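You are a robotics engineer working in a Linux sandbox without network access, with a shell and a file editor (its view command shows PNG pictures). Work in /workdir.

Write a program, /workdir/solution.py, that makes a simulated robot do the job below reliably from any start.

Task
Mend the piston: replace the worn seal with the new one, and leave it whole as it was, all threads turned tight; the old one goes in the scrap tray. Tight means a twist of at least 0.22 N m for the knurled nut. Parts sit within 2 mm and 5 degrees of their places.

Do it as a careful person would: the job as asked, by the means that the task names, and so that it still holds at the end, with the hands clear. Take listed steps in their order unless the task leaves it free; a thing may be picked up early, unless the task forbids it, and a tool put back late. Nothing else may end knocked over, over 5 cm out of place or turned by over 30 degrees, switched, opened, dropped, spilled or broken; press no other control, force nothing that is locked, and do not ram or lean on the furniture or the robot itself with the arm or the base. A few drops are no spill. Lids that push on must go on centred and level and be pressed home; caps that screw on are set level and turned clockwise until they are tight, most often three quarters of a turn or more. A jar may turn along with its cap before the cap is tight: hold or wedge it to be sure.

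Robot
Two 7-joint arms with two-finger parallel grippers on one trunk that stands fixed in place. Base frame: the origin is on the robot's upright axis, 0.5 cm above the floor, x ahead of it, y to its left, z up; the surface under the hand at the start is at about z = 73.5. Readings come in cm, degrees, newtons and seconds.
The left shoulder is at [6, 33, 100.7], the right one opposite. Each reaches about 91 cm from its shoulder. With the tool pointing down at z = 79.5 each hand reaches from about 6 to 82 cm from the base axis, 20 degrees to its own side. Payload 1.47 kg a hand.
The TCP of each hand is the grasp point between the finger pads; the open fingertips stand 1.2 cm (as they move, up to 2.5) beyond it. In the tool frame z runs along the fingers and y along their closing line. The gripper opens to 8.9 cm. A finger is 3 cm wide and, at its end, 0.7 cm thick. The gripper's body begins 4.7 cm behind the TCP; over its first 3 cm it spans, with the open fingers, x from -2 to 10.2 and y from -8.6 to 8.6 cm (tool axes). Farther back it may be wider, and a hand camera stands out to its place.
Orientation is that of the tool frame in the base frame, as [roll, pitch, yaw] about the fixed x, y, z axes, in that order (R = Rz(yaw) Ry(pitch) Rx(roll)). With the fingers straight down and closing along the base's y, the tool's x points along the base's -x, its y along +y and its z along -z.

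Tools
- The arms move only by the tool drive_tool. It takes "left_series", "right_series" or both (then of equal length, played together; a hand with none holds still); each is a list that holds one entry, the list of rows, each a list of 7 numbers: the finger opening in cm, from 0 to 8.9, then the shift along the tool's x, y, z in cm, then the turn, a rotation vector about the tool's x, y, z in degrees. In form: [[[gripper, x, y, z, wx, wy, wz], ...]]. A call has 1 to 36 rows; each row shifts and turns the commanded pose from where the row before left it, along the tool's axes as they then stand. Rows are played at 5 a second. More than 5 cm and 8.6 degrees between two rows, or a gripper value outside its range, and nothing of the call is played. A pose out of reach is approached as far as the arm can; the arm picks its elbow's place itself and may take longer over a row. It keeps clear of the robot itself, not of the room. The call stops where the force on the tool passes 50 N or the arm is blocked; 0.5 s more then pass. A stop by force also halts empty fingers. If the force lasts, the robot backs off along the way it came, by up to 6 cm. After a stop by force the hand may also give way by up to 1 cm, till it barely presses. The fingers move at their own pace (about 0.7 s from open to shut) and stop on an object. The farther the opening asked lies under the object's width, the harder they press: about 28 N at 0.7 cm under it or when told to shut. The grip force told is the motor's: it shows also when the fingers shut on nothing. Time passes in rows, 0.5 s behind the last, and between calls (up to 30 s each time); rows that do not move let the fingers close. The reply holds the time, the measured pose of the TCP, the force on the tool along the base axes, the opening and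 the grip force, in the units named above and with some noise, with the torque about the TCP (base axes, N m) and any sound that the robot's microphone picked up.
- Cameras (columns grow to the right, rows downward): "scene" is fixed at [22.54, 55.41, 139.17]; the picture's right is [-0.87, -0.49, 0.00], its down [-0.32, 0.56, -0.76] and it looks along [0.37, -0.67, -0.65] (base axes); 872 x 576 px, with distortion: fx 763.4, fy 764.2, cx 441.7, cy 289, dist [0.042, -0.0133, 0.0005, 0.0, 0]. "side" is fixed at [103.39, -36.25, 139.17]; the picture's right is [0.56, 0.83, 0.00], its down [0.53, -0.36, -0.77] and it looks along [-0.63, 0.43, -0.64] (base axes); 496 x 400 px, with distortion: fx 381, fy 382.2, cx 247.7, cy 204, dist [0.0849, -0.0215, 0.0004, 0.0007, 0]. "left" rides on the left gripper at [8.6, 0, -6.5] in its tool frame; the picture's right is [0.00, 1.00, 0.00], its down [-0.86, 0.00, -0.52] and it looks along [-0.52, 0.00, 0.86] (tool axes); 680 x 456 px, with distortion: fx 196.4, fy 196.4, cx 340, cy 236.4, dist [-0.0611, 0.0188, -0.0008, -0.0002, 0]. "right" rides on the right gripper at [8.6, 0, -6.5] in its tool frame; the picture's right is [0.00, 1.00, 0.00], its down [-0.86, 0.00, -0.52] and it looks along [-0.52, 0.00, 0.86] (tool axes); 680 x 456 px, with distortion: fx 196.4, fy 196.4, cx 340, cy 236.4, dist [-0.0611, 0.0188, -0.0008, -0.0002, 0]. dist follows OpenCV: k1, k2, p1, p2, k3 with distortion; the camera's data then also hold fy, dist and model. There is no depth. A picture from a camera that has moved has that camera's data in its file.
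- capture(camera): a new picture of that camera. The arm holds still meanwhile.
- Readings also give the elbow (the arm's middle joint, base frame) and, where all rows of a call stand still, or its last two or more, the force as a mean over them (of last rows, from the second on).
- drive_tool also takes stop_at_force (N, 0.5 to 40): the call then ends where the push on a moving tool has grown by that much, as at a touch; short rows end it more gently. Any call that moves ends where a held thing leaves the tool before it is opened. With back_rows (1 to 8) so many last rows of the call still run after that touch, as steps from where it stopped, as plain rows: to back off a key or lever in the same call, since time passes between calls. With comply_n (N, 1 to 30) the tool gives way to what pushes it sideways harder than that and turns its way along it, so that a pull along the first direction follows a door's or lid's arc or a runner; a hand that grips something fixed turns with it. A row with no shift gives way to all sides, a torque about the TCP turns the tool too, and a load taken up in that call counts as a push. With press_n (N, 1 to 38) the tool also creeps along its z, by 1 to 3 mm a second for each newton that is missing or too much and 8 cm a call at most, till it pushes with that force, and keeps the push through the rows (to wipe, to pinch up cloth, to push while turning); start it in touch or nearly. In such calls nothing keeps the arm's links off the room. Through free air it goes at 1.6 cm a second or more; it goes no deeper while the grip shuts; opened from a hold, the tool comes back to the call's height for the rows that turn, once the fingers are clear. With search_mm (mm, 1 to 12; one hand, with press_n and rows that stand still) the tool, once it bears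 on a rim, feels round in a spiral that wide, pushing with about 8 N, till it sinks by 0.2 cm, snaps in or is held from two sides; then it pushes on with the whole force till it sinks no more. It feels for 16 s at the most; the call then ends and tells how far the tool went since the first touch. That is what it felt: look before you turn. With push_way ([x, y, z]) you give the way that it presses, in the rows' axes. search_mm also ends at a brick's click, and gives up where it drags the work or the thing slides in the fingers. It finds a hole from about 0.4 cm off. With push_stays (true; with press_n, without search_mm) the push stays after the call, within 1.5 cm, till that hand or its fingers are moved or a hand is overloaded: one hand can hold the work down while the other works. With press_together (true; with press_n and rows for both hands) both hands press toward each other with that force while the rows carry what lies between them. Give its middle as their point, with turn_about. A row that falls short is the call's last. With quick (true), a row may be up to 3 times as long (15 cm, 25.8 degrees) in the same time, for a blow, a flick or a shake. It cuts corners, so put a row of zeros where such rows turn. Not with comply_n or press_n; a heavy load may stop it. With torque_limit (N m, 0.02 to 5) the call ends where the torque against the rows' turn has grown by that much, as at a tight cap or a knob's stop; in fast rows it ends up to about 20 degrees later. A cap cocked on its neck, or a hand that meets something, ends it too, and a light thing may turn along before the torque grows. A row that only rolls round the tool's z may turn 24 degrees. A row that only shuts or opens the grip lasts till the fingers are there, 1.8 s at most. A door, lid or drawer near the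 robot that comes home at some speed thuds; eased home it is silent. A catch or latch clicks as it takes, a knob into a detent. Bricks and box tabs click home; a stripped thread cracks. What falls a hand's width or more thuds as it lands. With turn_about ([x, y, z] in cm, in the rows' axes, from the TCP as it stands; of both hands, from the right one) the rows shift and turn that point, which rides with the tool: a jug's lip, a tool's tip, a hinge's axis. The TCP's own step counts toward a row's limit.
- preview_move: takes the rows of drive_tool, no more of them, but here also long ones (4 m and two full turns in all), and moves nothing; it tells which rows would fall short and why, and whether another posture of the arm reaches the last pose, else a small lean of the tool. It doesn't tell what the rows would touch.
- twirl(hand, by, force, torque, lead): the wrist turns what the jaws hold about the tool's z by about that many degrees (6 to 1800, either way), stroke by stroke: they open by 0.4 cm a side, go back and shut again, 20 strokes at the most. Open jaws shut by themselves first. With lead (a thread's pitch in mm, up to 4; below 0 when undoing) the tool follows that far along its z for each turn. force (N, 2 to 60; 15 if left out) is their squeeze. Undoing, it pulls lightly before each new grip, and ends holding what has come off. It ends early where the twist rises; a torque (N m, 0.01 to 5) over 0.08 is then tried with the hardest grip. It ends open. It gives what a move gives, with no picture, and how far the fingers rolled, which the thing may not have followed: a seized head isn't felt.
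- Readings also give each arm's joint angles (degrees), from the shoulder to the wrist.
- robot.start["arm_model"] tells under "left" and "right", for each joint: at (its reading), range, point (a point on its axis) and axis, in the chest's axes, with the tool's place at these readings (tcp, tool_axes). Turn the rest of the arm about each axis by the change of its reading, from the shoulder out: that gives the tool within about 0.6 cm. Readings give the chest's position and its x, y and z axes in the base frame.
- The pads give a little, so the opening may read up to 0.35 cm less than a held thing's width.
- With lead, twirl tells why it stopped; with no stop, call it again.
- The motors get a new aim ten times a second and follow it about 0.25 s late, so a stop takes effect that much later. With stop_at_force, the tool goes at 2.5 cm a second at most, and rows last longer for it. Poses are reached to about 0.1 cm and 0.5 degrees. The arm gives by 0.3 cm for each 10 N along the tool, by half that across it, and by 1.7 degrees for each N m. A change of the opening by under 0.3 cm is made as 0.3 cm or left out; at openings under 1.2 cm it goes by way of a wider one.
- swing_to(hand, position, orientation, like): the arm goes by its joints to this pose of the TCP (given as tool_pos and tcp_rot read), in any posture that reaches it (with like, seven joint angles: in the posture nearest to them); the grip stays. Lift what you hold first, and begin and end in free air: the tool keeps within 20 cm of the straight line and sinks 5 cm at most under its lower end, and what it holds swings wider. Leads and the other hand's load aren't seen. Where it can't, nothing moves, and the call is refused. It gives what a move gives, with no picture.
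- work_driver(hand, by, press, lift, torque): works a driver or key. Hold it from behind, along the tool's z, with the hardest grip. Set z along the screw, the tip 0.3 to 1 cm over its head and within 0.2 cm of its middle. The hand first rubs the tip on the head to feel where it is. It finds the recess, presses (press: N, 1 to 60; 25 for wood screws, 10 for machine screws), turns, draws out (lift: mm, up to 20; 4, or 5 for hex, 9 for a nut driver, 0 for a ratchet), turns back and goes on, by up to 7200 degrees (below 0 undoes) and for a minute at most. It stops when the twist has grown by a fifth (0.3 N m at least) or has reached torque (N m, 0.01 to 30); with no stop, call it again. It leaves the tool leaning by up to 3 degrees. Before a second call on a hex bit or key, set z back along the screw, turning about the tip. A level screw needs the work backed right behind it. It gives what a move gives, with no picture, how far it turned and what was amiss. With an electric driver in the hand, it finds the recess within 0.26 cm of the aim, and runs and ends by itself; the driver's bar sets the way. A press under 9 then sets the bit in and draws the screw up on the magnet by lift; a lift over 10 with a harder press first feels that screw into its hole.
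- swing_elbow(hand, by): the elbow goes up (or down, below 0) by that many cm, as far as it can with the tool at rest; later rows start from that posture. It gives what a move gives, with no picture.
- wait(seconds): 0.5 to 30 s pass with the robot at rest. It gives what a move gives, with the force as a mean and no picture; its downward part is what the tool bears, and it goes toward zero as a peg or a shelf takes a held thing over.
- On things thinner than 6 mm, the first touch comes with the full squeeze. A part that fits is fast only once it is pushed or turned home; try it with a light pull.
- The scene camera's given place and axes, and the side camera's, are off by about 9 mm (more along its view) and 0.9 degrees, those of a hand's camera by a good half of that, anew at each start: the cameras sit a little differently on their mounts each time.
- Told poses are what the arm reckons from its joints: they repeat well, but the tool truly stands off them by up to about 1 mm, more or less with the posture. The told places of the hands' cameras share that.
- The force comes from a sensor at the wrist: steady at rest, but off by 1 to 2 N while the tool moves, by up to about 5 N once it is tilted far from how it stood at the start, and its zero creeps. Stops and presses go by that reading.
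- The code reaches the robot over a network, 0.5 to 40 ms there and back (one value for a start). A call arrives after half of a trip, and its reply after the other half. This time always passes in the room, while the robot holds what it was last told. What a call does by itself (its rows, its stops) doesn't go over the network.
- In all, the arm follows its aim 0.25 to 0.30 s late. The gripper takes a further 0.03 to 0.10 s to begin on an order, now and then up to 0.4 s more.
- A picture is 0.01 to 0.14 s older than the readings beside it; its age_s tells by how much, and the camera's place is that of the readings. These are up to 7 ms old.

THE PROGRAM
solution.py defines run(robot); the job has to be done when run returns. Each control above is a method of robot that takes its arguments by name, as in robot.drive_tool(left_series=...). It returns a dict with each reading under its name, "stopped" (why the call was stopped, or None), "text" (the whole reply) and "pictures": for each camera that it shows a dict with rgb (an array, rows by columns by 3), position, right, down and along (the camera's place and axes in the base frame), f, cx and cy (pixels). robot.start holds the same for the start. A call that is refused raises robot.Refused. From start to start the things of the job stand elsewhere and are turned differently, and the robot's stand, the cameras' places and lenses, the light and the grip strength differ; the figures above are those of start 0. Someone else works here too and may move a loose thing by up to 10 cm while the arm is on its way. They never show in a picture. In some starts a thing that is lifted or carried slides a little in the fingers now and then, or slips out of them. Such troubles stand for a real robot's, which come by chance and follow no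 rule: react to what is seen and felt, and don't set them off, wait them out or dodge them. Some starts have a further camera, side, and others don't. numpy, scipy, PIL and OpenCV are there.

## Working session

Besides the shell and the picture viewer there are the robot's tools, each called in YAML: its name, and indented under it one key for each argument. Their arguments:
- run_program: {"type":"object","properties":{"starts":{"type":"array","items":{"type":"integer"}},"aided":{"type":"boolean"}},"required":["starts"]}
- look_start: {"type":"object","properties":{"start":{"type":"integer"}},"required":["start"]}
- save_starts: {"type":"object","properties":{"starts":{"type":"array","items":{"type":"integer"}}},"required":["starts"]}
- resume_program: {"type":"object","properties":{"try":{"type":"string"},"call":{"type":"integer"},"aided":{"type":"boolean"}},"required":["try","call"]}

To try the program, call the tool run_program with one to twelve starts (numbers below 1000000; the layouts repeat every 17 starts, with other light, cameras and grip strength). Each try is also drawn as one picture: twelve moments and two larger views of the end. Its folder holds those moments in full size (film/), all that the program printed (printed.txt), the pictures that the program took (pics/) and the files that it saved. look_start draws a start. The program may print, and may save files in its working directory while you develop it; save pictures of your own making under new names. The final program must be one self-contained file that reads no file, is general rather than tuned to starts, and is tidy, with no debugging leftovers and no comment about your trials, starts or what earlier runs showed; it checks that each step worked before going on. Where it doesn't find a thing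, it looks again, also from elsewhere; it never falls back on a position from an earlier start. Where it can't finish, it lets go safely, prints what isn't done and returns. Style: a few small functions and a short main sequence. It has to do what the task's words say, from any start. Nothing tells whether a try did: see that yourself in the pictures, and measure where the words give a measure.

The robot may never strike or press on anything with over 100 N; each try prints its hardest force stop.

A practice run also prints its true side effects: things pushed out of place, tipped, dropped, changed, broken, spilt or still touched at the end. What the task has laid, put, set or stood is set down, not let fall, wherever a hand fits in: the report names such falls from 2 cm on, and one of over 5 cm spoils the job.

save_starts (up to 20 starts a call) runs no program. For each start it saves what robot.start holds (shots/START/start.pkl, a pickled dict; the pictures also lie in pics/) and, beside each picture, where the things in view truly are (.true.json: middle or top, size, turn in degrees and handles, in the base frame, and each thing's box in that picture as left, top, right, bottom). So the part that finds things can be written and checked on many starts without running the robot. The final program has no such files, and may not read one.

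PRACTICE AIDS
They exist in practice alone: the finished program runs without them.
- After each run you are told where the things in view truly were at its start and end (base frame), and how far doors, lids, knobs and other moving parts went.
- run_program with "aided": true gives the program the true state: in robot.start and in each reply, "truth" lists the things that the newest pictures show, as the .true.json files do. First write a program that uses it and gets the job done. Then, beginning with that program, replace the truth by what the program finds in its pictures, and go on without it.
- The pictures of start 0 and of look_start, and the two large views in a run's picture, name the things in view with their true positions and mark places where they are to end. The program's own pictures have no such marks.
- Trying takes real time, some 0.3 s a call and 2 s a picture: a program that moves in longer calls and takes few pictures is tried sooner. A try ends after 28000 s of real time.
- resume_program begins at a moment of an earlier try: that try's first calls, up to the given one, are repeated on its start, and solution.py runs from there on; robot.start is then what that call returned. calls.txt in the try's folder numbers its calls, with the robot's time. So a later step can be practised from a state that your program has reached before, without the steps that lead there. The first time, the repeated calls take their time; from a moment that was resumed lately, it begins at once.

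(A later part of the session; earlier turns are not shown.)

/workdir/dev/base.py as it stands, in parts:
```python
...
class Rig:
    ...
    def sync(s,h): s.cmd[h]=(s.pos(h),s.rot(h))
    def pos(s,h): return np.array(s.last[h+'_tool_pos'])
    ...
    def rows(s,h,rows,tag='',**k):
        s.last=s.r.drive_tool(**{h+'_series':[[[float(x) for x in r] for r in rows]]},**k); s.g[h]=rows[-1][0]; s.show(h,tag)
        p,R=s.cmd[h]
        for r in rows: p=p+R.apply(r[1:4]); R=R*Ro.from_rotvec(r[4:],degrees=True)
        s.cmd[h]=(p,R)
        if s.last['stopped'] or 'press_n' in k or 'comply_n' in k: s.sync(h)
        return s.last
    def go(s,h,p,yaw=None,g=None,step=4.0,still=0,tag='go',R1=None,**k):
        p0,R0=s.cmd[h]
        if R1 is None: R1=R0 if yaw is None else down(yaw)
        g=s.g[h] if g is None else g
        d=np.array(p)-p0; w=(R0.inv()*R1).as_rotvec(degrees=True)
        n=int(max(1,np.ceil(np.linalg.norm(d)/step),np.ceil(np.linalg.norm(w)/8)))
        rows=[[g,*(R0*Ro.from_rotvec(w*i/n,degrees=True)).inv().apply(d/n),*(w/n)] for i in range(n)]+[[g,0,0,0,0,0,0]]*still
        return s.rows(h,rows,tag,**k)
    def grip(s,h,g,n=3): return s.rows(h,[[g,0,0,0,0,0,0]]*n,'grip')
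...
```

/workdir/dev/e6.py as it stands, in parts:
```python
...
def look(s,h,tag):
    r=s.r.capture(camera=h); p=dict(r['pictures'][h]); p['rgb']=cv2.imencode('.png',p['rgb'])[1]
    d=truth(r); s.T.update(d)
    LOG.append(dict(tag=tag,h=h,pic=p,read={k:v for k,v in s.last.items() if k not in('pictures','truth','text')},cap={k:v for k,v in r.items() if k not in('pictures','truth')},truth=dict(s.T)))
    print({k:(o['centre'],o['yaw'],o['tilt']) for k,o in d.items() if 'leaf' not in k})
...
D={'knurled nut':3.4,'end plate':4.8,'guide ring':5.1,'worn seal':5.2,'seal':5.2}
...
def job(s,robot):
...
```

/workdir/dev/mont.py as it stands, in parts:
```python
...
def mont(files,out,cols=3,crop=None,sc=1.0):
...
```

```bash
cd /workdir && ls . dev runs && cat dev/base.py && cat dev/e6.py
```

```text
.:
dev
pics
runs
shots
solution.py
start0
tmp

dev:
base.py
e1.py
e2.py
e3.py
e4.py
e5.py
e6.py
log.py
mont.py
top.py

runs:
002_start0
003_start0
004_start0
005_start0
006_start0
007_start1
007_start2
007_start3
007_start5
import numpy as np, pickle, time
from scipy.spatial.transform import Rotation as Ro
np.set_printoptions(precision=3,suppress=True,linewidth=200)
def down(yaw):
    return Ro.from_euler('xyz',[180,0,180+yaw],degrees=True)
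class Rig:
    def __init__(s,robot):
        s.r=robot; s.last=robot.start; s.n=0
        s.cmd={}; s.sync('left'); s.sync('right')
        s.g={h:min(8.9,s.last[h+'_width']) for h in('left','right')}
    def sync(s,h): s.cmd[h]=(s.pos(h),s.rot(h))
    def pos(s,h): return np.array(s.last[h+'_tool_pos'])
    def rot(s,h): return Ro.from_euler('xyz',s.last[h+'_tcp_rot'],degrees=True)
    def show(s,h,tag=''):
        l=s.last
        extra=[x for x in l['text'].split('\n') if not x.startswith(('left','right','chest','t:','truth','stopped'))]
        print(tag,'t',l['t'],l[h+'_tool_pos'],l[h+'_tcp_rot'],'F',l[h+'_force'],'T',l[h+'_wrist_torque'],'w',l[h+'_width'],'gf',l[h+'_grip_force'],'|',l['stopped'],extra)
    def rows(s,h,rows,tag='',**k):
        s.last=s.r.drive_tool(**{h+'_series':[[[float(x) for x in r] for r in rows]]},**k); s.g[h]=rows[-1][0]; s.show(h,tag)
        p,R=s.cmd[h]
        for r in rows: p=p+R.apply(r[1:4]); R=R*Ro.from_rotvec(r[4:],degrees=True)
        s.cmd[h]=(p,R)
        if s.last['stopped'] or 'press_n' in k or 'comply_n' in k: s.sync(h)
        return s.last
    def go(s,h,p,yaw=None,g=None,step=4.0,still=0,tag='go',R1=None,**k):
        p0,R0=s.cmd[h]
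        if R1 is None: R1=R0 if yaw is None else down(yaw)
        g=s.g[h] if g is None else g
        d=np.array(p)-p0; w=(R0.inv()*R1).as_rotvec(degrees=True)
        n=int(max(1,np.ceil(np.linalg.norm(d)/step),np.ceil(np.linalg.norm(w)/8)))
        rows=[[g,*(R0*Ro.from_rotvec(w*i/n,degrees=True)).inv().apply(d/n),*(w/n)] for i in range(n)]+[[g,0,0,0,0,0,0]]*still
        return s.rows(h,rows,tag,**k)
    def grip(s,h,g,n=3): return s.rows(h,[[g,0,0,0,0,0,0]]*n,'grip')
    def cap(s,c,name=None):
        r=s.r.capture(camera=c); s.n+=1
        pickle.dump(r,open(f'cap_{name or s.n}.pkl','wb'))
        if 'truth' in r: s.tr=r['truth']
        return r
def truth(r):
    t=r['truth']
    if isinstance(t,dict): t=t['things']
    return {o['name']:o for o in t if 'centre' in o}
def tip(w): return 1.2+np.sqrt(5.5**2-(3.5465-(8.89-w)/2)**2)-4.204

def tr(s,h):
    r=s.cap(h); d=truth(r); print({k:(o['centre'],o['yaw'],o['tilt']) for k,o in d.items() if 'leaf' not in k}); return d
import cv2
SH={'left':np.array([6,33.]),'right':np.array([6,-33.])}
LOG=[]
def project(p,X):
    d=X-p['position']; z=d@p['along']; x=d@p['right']/z; y=d@p['down']/z
    k1,k2,p1,p2,k3=p['dist']; r=x*x+y*y; g=1+r*(k1+r*(k2+r*k3))
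    u=p['cx']+p['f']*(x*g+2*p1*x*y+p2*(r+2*x*x)); v=p['cy']+p['fy']*(y*g+p1*(r+2*y*y)+2*p2*x*y)
    return np.where(z>0,u,-9),v
def look(s,h,tag):
    r=s.r.capture(camera=h); p=dict(r['pictures'][h]); p['rgb']=cv2.imencode('.png',p['rgb'])[1]
    d=truth(r); s.T.update(d)
    LOG.append(dict(tag=tag,h=h,pic=p,read={k:v for k,v in s.last.items() if k not in('pictures','truth','text')},cap={k:v for k,v in r.items() if k not in('pictures','truth')},truth=dict(s.T)))
    print({k:(o['centre'],o['yaw'],o['tilt']) for k,o in d.items() if 'leaf' not in k})
def yaw_at(h,p):
    d=np.array(p[:2])-SH[h]; az=np.degrees(np.arctan2(d[1],d[0]))
    return min(az-35,0) if h=='right' else max(az+35,0)
def spots(s,h,c,z0):
    p=s.r.start['pictures'][h]
    xs,ys=np.meshgrid(np.arange(15,80,0.25),np.arange(-60,60,0.25),indexing='ij')
    u,v=project(p,np.dstack([xs,ys,xs*0+z0]))
    im=cv2.GaussianBlur(cv2.remap(p['rgb'],u.astype('f4'),v.astype('f4'),1).astype('f4'),(0,0),1)
    S=im.sum(2)+1; wood=((im[...,1]-im[...,2])/S>0.06)&((im[...,0]-im[...,1])/S<0.2)&((im[...,0]-im[...,1])/S>0.03)
    free=cv2.distanceTransform(wood.astype('u1'),cv2.DIST_L2,5)*0.25
    dc=np.hypot(xs-c[0],ys-c[1]); ok=(free>5)&(dc>13.5)&(np.hypot(xs-SH[h][0],ys-SH[h][1])<66)&(xs<c[0]); out=[]
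    for i in range(4):
        k=np.argmin(np.where(ok,dc,999)); q=np.array([xs.flat[k],ys.flat[k]]); out.append(q); ok&=np.hypot(xs-q[0],ys-q[1])>9
    return out
D={'knurled nut':3.4,'end plate':4.8,'guide ring':5.1,'worn seal':5.2,'seal':5.2}
SEAT={'knurled nut':11.2,'end plate':10.2,'guide ring':9.0,'worn seal':7.8,'seal':7.8}
def run(robot):
    s=Rig(robot); s.T=truth(robot.start)
    try: job(s,robot)
    finally: pickle.dump(LOG,open('log.pkl','wb'))
def job(s,robot):
    T=s.T; z0=T['filler piston']['foot_top_z'][0]; Z=z0+16
    C=lambda n='filler piston':np.array(T[n]['centre'][:2])
    dist=lambda h,p:np.linalg.norm(p-SH[h])
    h='right' if dist('right',C())<66 else 'left'; o='left' if h=='right' else 'right'
    def park(k):
        sg=1 if k=='left' else -1
        s.go(k,[*s.pos(k)[:2],max(s.pos(k)[2],z0+22)])
        s.last=robot.swing_to(hand=k,position=[36,sg*33,z0+32],orientation=[180,0,180+sg*40],like=[0,-15,0,110,0,85,-140]); s.show(k,'swing'); s.sync(k); print(s.last[k+'_joint angles'])
    park(o); park(h)
    sp=spots(s,h,C(),z0); print(h,sp)
    c=C(); y0=yaw_at(h,c); sg=1 if h=='left' else -1
    u=(SH[h]-c)/dist(h,c)
    for back,dz,dy in((8,28,0),(3,19,-15),(3,19,70),(14,17,30),(3,19,0)):
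        s.go(h,[*(c+u*back),z0+dz],y0+sg*dy,still=3); look(s,h,'cal')
    def over(k,p,z=Z,g=None,tag=None):
        s.go(k,[*s.cmd[k][0][:2],max(Z,z)],g=g,step=2) if s.cmd[k][0][2]<Z-0.5 and np.linalg.norm(p-s.cmd[k][0][:2])>2 else None
        s.go(k,[*p,max(z,s.cmd[k][0][2]) if z<Z else z],yaw_at(k,p),g=g,still=2)
        if abs(s.cmd[k][0][2]-z)>0.3: s.go(k,[*p,z],still=2)
        if tag: look(s,k,tag)
    def put(k,n,p,zf=0):
        over(k,p,z0+zf+6,tag='carry '+n)
        s.go(k,[*p,z0+zf+1.5],step=0.3,stop_at_force=3); s.grip(k,D[n]+1.4)
        s.go(k,[*p,z0+7],yaw_at(k,p),still=2); look(s,k,'lying '+n)
    def pick(k,n):
        for i in range(3):
            p=C(n); over(k,p,z0+7,g=D[n]+1.4,tag='lying '+n)
            if np.linalg.norm(p-C(n))<0.3: break
            print('MOVED',n)
        s.go(k,[*p,T[n]['foot_top_z'][0]+0.15+tip(D[n])],step=1,stop_at_force=5,still=1); s.grip(k,D[n]-0.8); look(s,k,'picked '+n)
    def take(k,n):
        for i in range(3):
            p=C(); over(k,p,g=D[n]+1.4,z=Z+(n=='knurled nut'),tag='stack '+n)
            if np.linalg.norm(p-C())<0.3: break
            print('MOVED piston')
        s.go(k,[*p,z0+SEAT[n]+0.22+tip(D[n])],step=1,stop_at_force=5,still=1); s.grip(k,D[n]-0.8); look(s,k,'taken '+n)
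    for i,n in enumerate(('knurled nut','end plate','guide ring','worn seal')):
        print('##',n); take(h,n)
        if i==0:
            for j in range(4):
                s.last=robot.twirl(hand=h,by=-1800,force=40,lead=-1.5); s.show(h,'twirl')
                if s.last['stopped']: break
            s.sync(h)
        if i==3:
            for j in range(25):
                F=np.array(s.last[h+'_force']); p=s.cmd[h][0]
                s.go(h,p+[0.025*F[0],0.025*F[1],0.25],step=0.2,tag='pull')
                if j>2 and s.last[h+'_force'][2]>-2: break
            s.sync(h)
        s.go(h,[*s.pos(h)[:2],Z],step=0.5,stop_at_force=30,still=2); look(s,h,'lifted '+n)
        if i<3: put(h,n,sp[i])
        elif dist(h,C('scrap tray'))<69: put(h,n,C('scrap tray'),0.4)
        else:
            put(h,n,sp[3]); park(h); pick(o,n); put(o,n,C('scrap tray'),0.4); park(o)
    if dist(h,C('seal'))>69:
        park(h); pick(o,'seal'); put(o,'seal',sp[3]); park(o)
    for n in ('seal','guide ring','end plate','knurled nut'):
        print('##',n); pick(h,n)
        over(h,C(),tag='above '+n); c=C()
        zs=z0+SEAT[n]+0.15+tip(D[n])
        s.go(h,[*c,zs-0.3],step=0.25,stop_at_force=3); look(s,h,'touch '+n)
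        if s.pos(h)[2]>zs+0.2:
            a=np.arange(25)*np.pi/4; r=np.r_[np.linspace(0,0.25,9),np.full(12,.25),np.linspace(.2,0,4)]
            P=np.c_[r*np.cos(a),r*np.sin(a)]; dP=np.diff(P,axis=0)
            s.rows(h,[[s.g[h],*d,0,0,0,0] for d in dP],'wiggle',press_n=3); look(s,h,'wiggled '+n)
        if n=='seal':
            for j in range(20):
                F=np.array(s.last[h+'_force']); p=s.cmd[h][0]
                s.go(h,p+[0.025*F[0],0.025*F[1],-0.25],step=0.2,tag='push')
                if s.last[h+'_force'][2]>20: break
        if n=='knurled nut':
            for j in range(4):
                s.last=robot.twirl(hand=h,by=1800,force=30,lead=1.5,torque=0.3); s.show(h,'twirl'); look(s,h,'twirled')
                if s.last['stopped']: break
            s.sync(h); s.g[h]=5
            s.rows(h,[[5,0,0,0,0,0,-10]]*3); s.grip(h,0)
            for i in range(8):
                s.rows(h,[[0,0,0,0,0,0,0.5]]*2,'turn')
                if abs(s.last[h+'_wrist_torque'][2])>0.45: break
        s.grip(h,D[n]+1.4); s.sync(h)
        s.go(h,[*c,Z+1],step=1,still=2); look(s,h,'done '+n)
```

```bash
cd /workdir && cat dev/top.py dev/mont.py dev/log.py; ls runs/007_start2 runs/007_start2/pics | head -40; nproc; free -g
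```

```text
import pickle,cv2,numpy as np,sys
sys.path.insert(0,'dev')
from mont import mont
def project(p,X):
    d=X-p['position']; z=d@p['along']; x=d@p['right']/z; y=d@p['down']/z
    k1,k2,p1,p2,k3=p['dist']; r=x*x+y*y; g=1+r*(k1+r*(k2+r*k3))
    u=p['cx']+p['f']*(x*g+2*p1*x*y+p2*(r+2*x*x)); v=p['cy']+p['fy']*(y*g+p1*(r+2*y*y)+2*p2*x*y)
    return np.where(z>0,u,-9),v
if __name__=='__main__':
  ims=[]
  for s in range(17):
    d=pickle.load(open(f'shots/{s}/start.pkl','rb')); p=d['pictures']['right']
    xs,ys=np.meshgrid(np.arange(95,10,-0.25),np.arange(60,-62,-0.25),indexing='ij')
    u,v=project(p,np.dstack([xs,ys,xs*0+73.8]))
    im=cv2.remap(p['rgb'][:,:,::-1].copy(),u.astype('f4'),v.astype('f4'),1)
    for sy in (33,-33): cv2.circle(im,(int((60-sy)*4),int((95-6)*4)),69*4,(0,255,0),1)
    cv2.putText(im,str(s),(10,30),0,1,(0,255,255),2)
    ims.append(im)
  mont(ims,'tmp/a.png',4)
import sys,cv2,numpy as np
def mont(files,out,cols=3,crop=None,sc=1.0):
    ims=[]
    for f in files:
        im=cv2.imread(f) if isinstance(f,str) else f
        if crop: im=im[crop[1]:crop[3],crop[0]:crop[2]]
        im=cv2.resize(im,None,fx=sc,fy=sc,interpolation=cv2.INTER_CUBIC if sc>1 else cv2.INTER_AREA)
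        if isinstance(f,str): cv2.putText(im,f.split('/')[-1][:-4],(5,20),0,0.6,(0,255,255),1)
        ims.append(im)
    H=max(i.shape[0] for i in ims);W=max(i.shape[1] for i in ims)
    ims=[cv2.copyMakeBorder(i,0,H-i.shape[0],0,W-i.shape[1],0) for i in ims]
    while len(ims)%cols: ims.append(ims[0]*0)
    cv2.imwrite(out,np.vstack([np.hstack(ims[i:i+cols]) for i in range(0,len(ims),cols)]))
if __name__=='__main__':
    mont(sys.argv[1:],'tmp/a.png')
import sys
prev={}
for l in open(sys.argv[1]+'/printed.txt'):
    if l.startswith("{'") and 'stopped' not in l:
        d=eval(l); ch={k:v for k,v in d.items() if prev.get(k)!=v}
        if ch: print('    ',ch)
        prev.update(d)
    else: print(l.rstrip().replace('the force on the tool changed by as much as was asked; the commanded pose now lies on the row\'s line, as far along as the tool got','touch')[:500])
runs/007_start2:
calls.txt
film
film.png
log.pkl
pics
printed.txt
solution.py

runs/007_start2/pics:
000_left.json
000_left.png
000_right.json
000_right.png
000_scene.json
000_scene.png
000_side.json
000_side.png
007_left.json
007_left.png
009_left.json
009_left.png
012_left.json
012_left.png
014_left.json
014_left.png
016_left.json
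016_left.png
019_left.json
019_left.png
022_left.json
022_left.png
028_left.json
028_left.png
031_left.json
031_left.png
036_left.json
036_left.png
039_left.json
039_left.png
2
               total        used        free      shared  buff/cache   available
Mem:               3           0           3           0           0           3
Swap:              0           0           0
```

```bash
cd /workdir && python3 dev/log.py runs/007_start2 | grep -n "## end plate" | head; python3 dev/log.py runs/007_start2 | awk '/## end plate/{c++} c==1' | head -16 | cut -c1-330; sed -n 40,48p runs/007_start2/calls.txt | cut -c1-500
```

```text
29:## end plate
111:## end plate
## end plate
go t 155.3 [51.76, 1.59, 89.7] [179.9, 0.1, -179.3] F [-0.6, 0.2, 0.1] T [-0.03, -0.11, 0.0] w 6.24 gf 0.0 | None []
go t 157.2 [60.5, 11.65, 89.57] [-179.9, -0.2, -167.3] F [-0.3, -0.1, -0.3] T [0.02, -0.06, -0.01] w 6.24 gf 0.0 | None []
go t 158.3 [60.63, 11.81, 88.82] [-179.9, -0.2, -166.8] F [-0.4, 0.1, -0.2] T [0.0, -0.07, 0.0] w 6.24 gf 0.0 | None []
grip t 159.7 [60.63, 11.81, 88.83] [-179.9, -0.1, -166.7] F [-0.5, 0.0, -0.1] T [0.0, -0.07, 0.01] w 4.04 gf 0.0 | None []
go t 162.1 [60.5, 11.98, 92.14] [-179.9, -0.1, -166.8] F [-0.5, 0.1, -0.4] T [-0.02, -0.08, 0.0] w 4.04 gf 0.0 | None []
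go t 163.9 [48.4, 17.97, 92.12] [-179.7, -0.1, -165.3] F [-0.2, 0.0, -0.3] T [0.01, -0.04, 0.0] w 4.04 gf 0.1 | None []
go t 165.5 [48.45, 17.99, 82.11] [-179.8, -0.1, -165.3] F [-0.3, 0.3, -0.2] T [-0.05, -0.06, 0.0] w 4.04 gf 0.1 | None []
go t 169.1 [48.45, 17.96, 77.62] [-179.8, -0.2, -165.2] F [-0.6, 0.3, -0.5] T [-0.04, -0.1, 0.0] w 4.04 gf 0.1 | None []
grip t 170.4 [48.45, 17.96, 77.62] [-179.8, -0.2, -165.2] F [-0.6, 0.3, -0.5] T [-0.05, -0.1, 0.0] w 6.24 gf 0.0 | None []
go t 171.8 [48.4, 17.96, 83.13] [-179.8, -0.2, -165.2] F [-0.3, -0.1, -0.3] T [0.02, -0.04, 0.0] w 6.24 gf 0.0 | None []
## guide ring
go t 173.4 [48.45, 18.02, 92.13] [-179.8, -0.2, -165.2] F [-0.3, 0.5, -0.5] T [-0.08, -0.06, 0.02] w 6.53 gf 0.0 | None []
go t 175.2 [60.41, 11.87, 92.1] [-180.0, -0.2, -166.8] F [-0.3, 0.0, -0.5] T [0.0, -0.07, 0.0] w 6.53 gf 0.0 | None []
go t 177.8 [60.41, 11.82, 87.55] [-180.0, -0.2, -166.8] F [-0.7, 0.0, 0.0] T [0.0, -0.11, -0.01] w 6.53 gf 0.1 | None []
grip t 179.1 [60.42, 11.82, 87.55] [-180.0, -0.2, -166.8] F [-0.6, -0.1, 0.1] T [0.0, -0.11, -0.01] w 4.32 gf 0.0 | None []
40 165.5 s drive_tool
41 165.5 s capture
42 169.1 s drive_tool
43 170.4 s drive_tool
44 171.8 s drive_tool
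45 171.8 s capture
46 173.4 s drive_tool
47 175.2 s drive_tool
48 175.2 s capture
```

```bash
cd /workdir && sed -n 30,39p runs/007_start2/calls.txt; python3 dev/log.py runs/007_start2 | head -30 | cut -c1-260
```

```text
30 153.7 s capture
31 155.3 s drive_tool
32 157.2 s drive_tool
33 157.2 s capture
34 158.3 s drive_tool
35 159.7 s drive_tool
36 159.7 s capture
37 162.1 s drive_tool
38 162.1 s capture
39 163.9 s drive_tool
go t 0.8 [38.41, -7.37, 111.37] [-179.9, -0.1, -180.0] F [-0.1, 0.1, 0.0] T [-0.01, -0.01, 0.0] w 8.88 gf 0.1 | None []
swing t 2.9 [36.05, -32.89, 105.69] [179.9, 0.0, 140.2] F [0.1, -0.1, 0.0] T [0.01, 0.01, 0.0] w 8.88 gf 0.1 | None []
[22.5, -37.0, -16.2, 133.3, -9.6, 82.7, -129.5]
go t 3.7 [40.86, 21.69, 103.51] [-179.8, 0.0, -179.9] F [-0.4, 0.1, -0.2] T [-0.02, -0.06, 0.01] w 8.88 gf 0.0 | None []
swing t 5.8 [35.98, 33.04, 105.71] [-179.9, 0.1, -140.1] F [-0.3, -0.5, -0.4] T [0.06, -0.05, 0.0] w 8.88 gf 0.0 | None []
[21.1, -37.0, -15.3, 133.5, -9.3, 82.5, -130.1]
left [array([51.75,  1.5 ]), array([48.5 , 17.75]), array([46.25,  9.  ]), array([42.75,  0.5 ])]
go t 8.4 [53.23, 14.61, 101.6] [-179.8, -0.2, -166.1] F [0.1, 0.0, -0.3] T [0.0, -0.01, 0.0] w 8.88 gf 0.1 | None []
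     {'filler piston': ([60.6, 11.7, 79.6], -61.0, 0), 'seal': ([47.1, -15.3, 74.7], -85.0, 0), 'guide ring': ([60.6, 11.7, 83.3], -61.0, 0), 'end plate': ([60.6, 11.7, 84.4], -61.0, 0), 'knurled nut': ([60.6, 11.7, 85.8], -61.0, 0), 'worn seal': ([60.6, 11.7,
go t 10.2 [57.77, 12.81, 92.62] [-180.0, -0.2, 178.8] F [-0.5, -0.2, -0.3] T [0.03, -0.09, 0.0] w 8.88 gf 0.0 | None []
go t 13.6 [57.84, 12.78, 92.65] [179.9, -0.2, -96.1] F [0.0, -0.2, -0.3] T [0.02, -0.02, 0.01] w 8.88 gf 0.1 | None []
go t 16.0 [47.54, 16.79, 90.65] [179.8, 0.1, -136.1] F [-0.4, 0.0, -0.2] T [0.01, -0.07, 0.0] w 8.88 gf 0.0 | None []
go t 18.2 [57.81, 12.75, 92.63] [180.0, -0.3, -166.4] F [-0.2, 0.0, 0.2] T [-0.01, -0.03, -0.01] w 8.88 gf 0.2 | None []
## knurled nut
go t 19.4 [60.61, 11.72, 90.6] [-179.9, -0.2, -166.4] F [0.0, -0.3, -0.1] T [0.04, 0.01, 0.0] w 4.84 gf 0.1 | None []
go t 21.4 [60.65, 11.78, 87.47] [-179.9, -0.2, -166.4] F [-0.5, 0.1, 0.0] T [-0.01, -0.08, 0.0] w 4.84 gf 0.0 | None []
grip t 23.4 [60.58, 11.73, 87.48] [-179.9, -0.1, -166.4] F [-0.5, 0.3, 0.0] T [-0.04, -0.08, 0.0] w 3.29 gf 17.0 | None []
twirl t 95.3 [60.65, 11.77, 87.86] [-179.9, 0.2, 144.0] F [-0.2, 0.0, -0.1] T [0.0, -0.04, 0.01] w 4.99 gf 0.1 | None ['fingers rolled: -1030.0', 'strokes: 6']
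twirl t 142.6 [60.63, 11.74, 88.62] [179.8, 0.1, 164.1] F [-0.4, -0.1, -0.3] T [0.0, -0.08, 0.0] w 3.29 gf 28.4 | it has come off its thread and is still held ['fingers rolled: -560.0', 'strokes: 4']
go t 144.1 [60.62, 11.77, 89.69] [179.8, 0.2, 164.1] F [-0.6, 0.1, -0.7] T [-0.03, -0.1, 0.0] w 3.29 gf 16.9 | None []
     {'filler piston': ([60.7, 11.7, 79.6], -61.0, 0), 'guide ring': ([60.7, 11.7, 83.3], -61.0, 0), 'knurled nut': ([60.6, 11.7, 88.0], 88.0, 0), 'worn seal': ([60.7, 11.7, 82.1], -61.0, 0)}
go t 145.9 [51.81, 1.41, 89.66] [179.9, 0.1, -179.4] F [-0.5, 0.2, -0.5] T [-0.02, -0.08, 0.0] w 3.29 gf 16.9 | None []
go t 147.5 [51.75, 1.51, 79.64] [179.9, 0.1, -179.3] F [-0.3, -0.1, -0.6] T [0.01, -0.06, -0.01] w 3.29 gf 16.7 | None []
     {'knurled nut': ([51.7, 1.4, 78.0], 105.0, 0)}
go t 151.0 [51.82, 1.47, 76.25] [179.9, 0.1, -179.3] F [-0.7, 0.2, 0.1] T [-0.02, -0.15, 0.0] w 3.29 gf 17.3 | stopped in row 15 (left hand): touch []
grip t 152.3 [51.82, 1.47, 76.25] [179.9, 0.1, -179.3] F [-0.8, 0.2, -0.2] T [-0.02, -0.14, -0.01] w 4.84 gf 0.0 | None []
go t 153.7 [51.74, 1.52, 80.71] [179.9, 0.1, -179.3] F [-0.4, 0.0, -0.7] T [-0.01, -0.08, 0.0] w 4.84 gf 0.1 | None []
     {'knurled nut': ([51.8, 1.4, 74.6], 105.0, 0)}
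## end plate
go t 155.3 [51.76, 1.59, 89.7] [179.9, 0.1, -179.3] F [-0.6, 0.2, 0.1] T [-0.03, -0.11, 0.0] w 6.24 gf 0.0 | None []Traceback (most recent call last):
  File "/workdir/dev/log.py", line 8, in <module>
    else: print(l.rstrip().replace('the force on the tool changed by as much as was asked; the commanded pose now lies on the row\'s line, as far along as the tool got','touch')[:500])
          ~~~~~^^^^^^^^^^^^^^^^^^^^^^^^^^^^^^^^^^^^^^^^^^^^^^^^^^^^^^^^^^^^^^^^^^^^^^^^^^^^^^^^^^^^^^^^^^^^^^^^^^^^^^^^^^^^^^^^^^^^^^^^^^^^^^^^^^^^^^^^^^^^^^^^^^^^^^^^^^^^^^^^^^^^^^^^^
BrokenPipeError: [Errno 32] Broken pipe
```

```bash
cd /workdir && cat dev/base.py > solution.py && cat >> solution.py <<'E'
def run(robot):
    r=robot.drive_tool(left_series=[[[6.2,0,0,0.83,0,0,0]]*4+[[6.2,0,0,0,0,0,0]]],stop_at_force=5)
    print(r['text']); print(r.keys())
    print(robot.start.keys())
E
```

```text
(no output)
```

resume_program:
  try: "007_start2"
  call: 33

```text
start 2: the program ran to its end; ended at 158 s after 1 calls; force stops 0; side effects: none; picture: runs/008_start2/film.png
truly, at the start (base frame, cm): filler piston middle [60.6, 11.7, 79.6], turned -61.0 degrees; seal middle [47.1, -15.3, 74.7], turned -85.0 degrees; guide ring middle [60.6, 11.7, 83.3], turned -61.0 degrees; end plate middle [60.6, 11.7, 84.4], turned -61.0 degrees; knurled nut middle [60.6, 11.7, 85.8], turned -61.0 degrees; worn seal middle [60.6, 11.7, 82.1], turned -61.0 degrees; scrap tray top [50.4, 31.2, 74.1], turned -70.0 degrees; scrap tray middle [50.4, 31.2, 75.2], turned -70.0 degrees; service tray middle [47.1, -15.3, 74.3], turned -85.0 degrees
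truly, at the end (base frame, cm): filler piston middle [60.7, 11.7, 79.6], turned -61.0 degrees; seal middle [47.1, -15.3, 74.7], turned -85.0 degrees; guide ring middle [60.7, 11.7, 83.3], turned -61.0 degrees; end plate middle [60.6, 11.7, 84.4], turned -61.0 degrees; knurled nut middle [51.8, 1.4, 74.6], turned 105.0 degrees; worn seal middle [60.7, 11.7, 82.1], turned -61.0 degrees; scrap tray top [50.4, 31.2, 74.1], turned -70.0 degrees; piston leaflet middle [83.8, 8.0, 86.9], turned -76.0 degrees; scrap tray middle [50.4, 31.2, 75.2], turned -70.0 degrees; service tray middle [47.1, -15.3, 74.3], turned -85.0 degrees
t: 158.0
left_tool_pos: [60.48, 11.65, 89.58]
left_tcp_rot: [-179.9, -0.2, -167.3]
left_force: [-0.3, -0.1, -0.4]
left_wrist_torque: [0.02, -0.06, 0.0]
left_width: 6.24
left_grip_force: 0.0
left_joint angles: [69.3, 93.4, -113.8, 88.6, 94.4, 113.8, 175.2]
left_elbow: [20.91, 7.2, 101.09]
left hand out of reach, approached as far as the arm can: row 1 (row 1: joint 7 at its end (1 is at the shoulder); short by 0.8 cm and 1.0 degrees)
right_tool_pos: [36.04, -32.89, 105.7]
right_tcp_rot: [179.9, -0.1, 140.2]
right_force: [0.0, -0.1, -0.1]
right_wrist_torque: [0.01, -0.01, 0.0]
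right_width: 8.88
right_grip_force: 0.1
right_joint angles: [22.5, -37.0, -16.2, 133.3, -9.6, 82.7, -129.5]
right_elbow: [-6.01, -39.62, 127.11]
left joints allow a turn about the tool's z of: [350.0, 0.0]
chest position: [0.0, 0.02, 100.71]
chest axes: [[1.0, 0.0, 0.0], [0.0, 1.0, 0.0], [0.0, 0.0, 1.0]]
dict_keys(['stopped', 'text', 't', 'left_tool_pos', 'left_tcp_rot', 'left_force', 'left_wrist_torque', 'left_width', 'left_grip_force', 'left_joint angles', 'left_elbow', 'left hand out of reach, approached as far as the arm can', 'right_tool_pos', 'right_tcp_rot', 'right_force', 'right_wrist_torque', 'right_width', 'right_grip_force', 'right_joint angles', 'right_elbow', "left joints allow a turn about the tool's z of", 'chest position', 'chest axes', 'pictures'])
dict_keys(['stopped', 'text', 't', 'left_tool_pos', 'left_tcp_rot', 'left_force', 'left_wrist_torque', 'left_width', 'left_grip_force', 'left_joint angles', 'left_elbow', 'right_tool_pos', 'right_tcp_rot', 'right_force', 'right_wrist_torque', 'right_width', 'right_grip_force', 'right_joint angles', 'right_elbow', 'chest position', 'chest axes', 'taken', 'pictures', 'arm_model'])
```

```bash
cd /workdir && cat > dev/ld.py <<'E'
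import pickle,cv2,numpy as np,sys
sys.path.insert(0,'/workdir/dev')
from mont import mont
np.set_printoptions(precision=3,suppress=True,linewidth=200)
def load(d):
    L=pickle.load(open(f'/workdir/runs/{d}/log.pkl','rb'))
    for e in L:
        if 'pic' in e: e['pic']['rgb']=cv2.imdecode(e['pic']['rgb'],1)
    return L
def bgr(e,t=None):
    im=e['pic']['rgb'][:,:,::-1].copy(); cv2.putText(im,t or e['tag'],(5,20),0,0.6,(0,255,255),2); return im
E
python3 -c "
import sys;sys.path.insert(0,'dev')
from ld import *
L=load('007_start1')
print([(i,e['tag']) for i,e in enumerate(L)])
mont([bgr(L[i]) for i in (0,1,2,3,5,9)],'tmp/a.png',2)
d=pickle.load(open('shots/0/start.pkl','rb')); print(d['arm_model'])
"
```

```text
[(0, 'cal'), (1, 'cal'), (2, 'cal'), (3, 'cal'), (4, 'cal'), (5, 'stack knurled nut'), (6, 'taken knurled nut'), (7, 'lifted knurled nut'), (8, 'carry knurled nut'), (9, 'lying knurled nut'), (10, 'stack end plate'), (11, 'taken end plate'), (12, 'lifted end plate'), (13, 'carry end plate'), (14, 'lying end plate'), (15, 'stack guide ring'), (16, 'taken guide ring'), (17, 'lifted guide ring'), (18, 'carry guide ring'), (19, 'lying guide ring'), (20, 'stack worn seal'), (21, 'taken worn seal'), (22, 'lifted worn seal'), (23, 'carry worn seal'), (24, 'lying worn seal'), (25, 'lying seal'), (26, 'picked seal'), (27, 'above seal'), (28, 'touch seal'), (29, 'wiggled seal'), (30, 'done seal'), (31, 'lying guide ring'), (32, 'picked guide ring'), (33, 'above guide ring'), (34, 'touch guide ring'), (35, 'wiggled guide ring'), (36, 'done guide ring'), (37, 'lying end plate'), (38, 'picked end plate'), (39, 'above end plate'), (40, 'touch end plate'), (41, 'done end plate'), (42, 'lying knurled nut'), (43, 'picked knurled nut'), (44, 'above knurled nut'), (45, 'touch knurled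 nut'), (46, 'wiggled knurled nut'), (47, 'twirled'), (48, 'twirled'), (49, 'done knurled nut')]
{'left': {'at': [51.26, -28.8, -16.3, 118.23, -7.77, 89.69, -143.12], 'range': [[-175.0, 175.0], [-116.0, 118.0], [-175.0, 175.0], [-3.0, 181.0], [-175.0, 175.0], [-95.0, 178.0], [-175.0, 175.0]], 'point': [[6.0, 33.0, 0.0], [6.0, 33.0, 0.0], [-2.83, 44.01, 25.68], [1.08, 41.49, 28.1], [29.13, 21.71, 35.54], [29.13, 21.71, 35.54], [35.19, 17.15, 25.82]], 'axis': [[0.0, 0.0, -1.0], [0.78, 0.6258, 0.0], [0.3015, -0.3757, -0.8763], [0.5947, 0.7925, -0.1352], [-0.7993, 0.6009, 0.0071], [0.601, 0.7993, -0.0001], [0.0014, -0.0009, 1.0]], 'slides': [False, False, False, False, False, False, False], 'tcp': [35.17, 17.17, 10.84], 'tool_axes': [[-1.0, 0.001, 0.0014], [0.001, 1.0, 0.0009], [-0.0014, 0.0009, -1.0]]}, 'right': {'at': [65.72, -22.3, -36.6, 119.65, -13.36, 78.87, -146.29], 'range': [[-175.0, 175.0], [-116.0, 118.0], [-175.0, 175.0], [-3.0, 181.0], [-175.0, 175.0], [-95.0, 178.0], [-175.0, 175.0]], 'point': [[6.0, -33.0, 0.0], [6.0, -33.0, 0.0], [1.43, -43.13, 27.11], [5.89, -40.87, 28.71], [36.0, -22.83, 29.5], [36.0, -22.83, 29.5], [42.32, -18.6, 19.8]], 'axis': [[0.0, 0.0, 1.0], [-0.9115, 0.4112, 0.0], [-0.156, -0.3459, 0.9252], [-0.5049, 0.833, 0.2263], [0.815, 0.5464, -0.1929], [-0.5569, 0.8306, -0.0005], [0.0004, -0.0003, -1.0]], 'slides': [False, False, False, False, False, False, False], 'tcp': [42.32, -18.6, 4.82], 'tool_axes': [[-1.0, -0.0024, -0.0003], [-0.0024, 1.0, -0.0003], [0.0004, -0.0003, -1.0]]}}
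```

View /workdir/tmp/a.png

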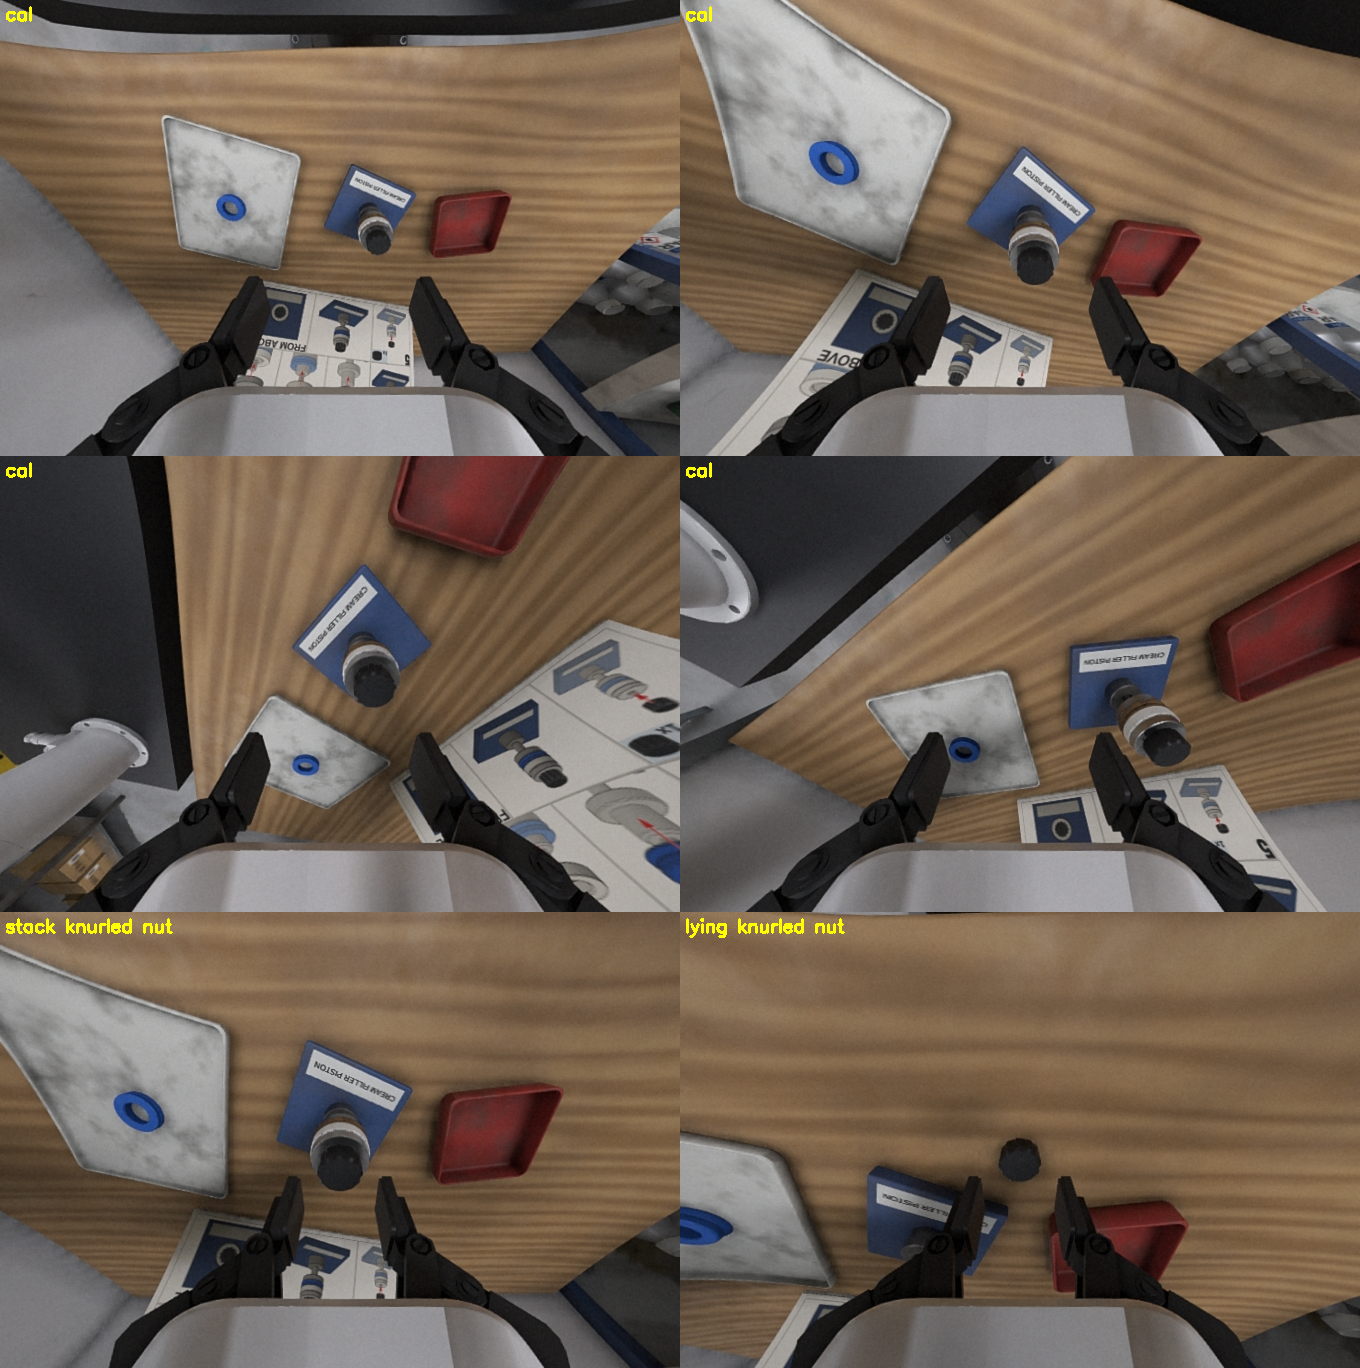

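```bash
cd /workdir && python3 - <<'E'
s=open('dev/e6.py').read()
s="""
import builtins
_f=open('trace.txt','w')
def print(*a): builtins.print(*a,file=_f,flush=True)
"""+s
s=s.replace("s.grip(k,D[n]-0.8)","s.grip(k,0)")
s=s.replace("""look(s,h,'lifted '+n)
""","""look(s,h,'lifted '+n)
        if i==0:
            d=(-125-s.last[h+'_joint angles'][6])*(1 if h=='right' else -1); m=int(abs(d)//20)+1
            s.rows(h,[[0,0,0,0,0,0,d/m]]*m,'unwind'); print(s.last[h+'_joint angles'])
""")
s=s.replace("""            s.sync(h)
        if i==3:""","""            s.sync(h); s.g[h]=0
        if i==3:""")
s=s.replace("""    print({k:(o['centre'],o['yaw'],o['tilt']) for k,o in d.items() if 'leaf' not in k})
def yaw_at""","""    print({k:(o['centre'],o['yaw'],o['tilt']) for k,o in d.items() if 'leaf' not in k})
    if s.g[h]==0 and s.last[h+'_width']<1 and not tag.startswith('lost'):
        s.g[h]=8.9; s.go(h,[*s.pos(h)[:2],100],still=3); look(s,h,'lost'); s.r.capture(camera='scene'); raise SystemError('lost '+tag)
def yaw_at""")
s=s.replace("    try: job(s,robot)\n","    try: job(s,robot)\n    except SystemError as e: builtins.print(e)\n")
open('dev/e7.py','w').write(s)
E
sed -i "s/'\/printed.txt'/'\/trace.txt'/" dev/log.py
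cat dev/base.py dev/e7.py > solution.py
```

```text
(no output)
```

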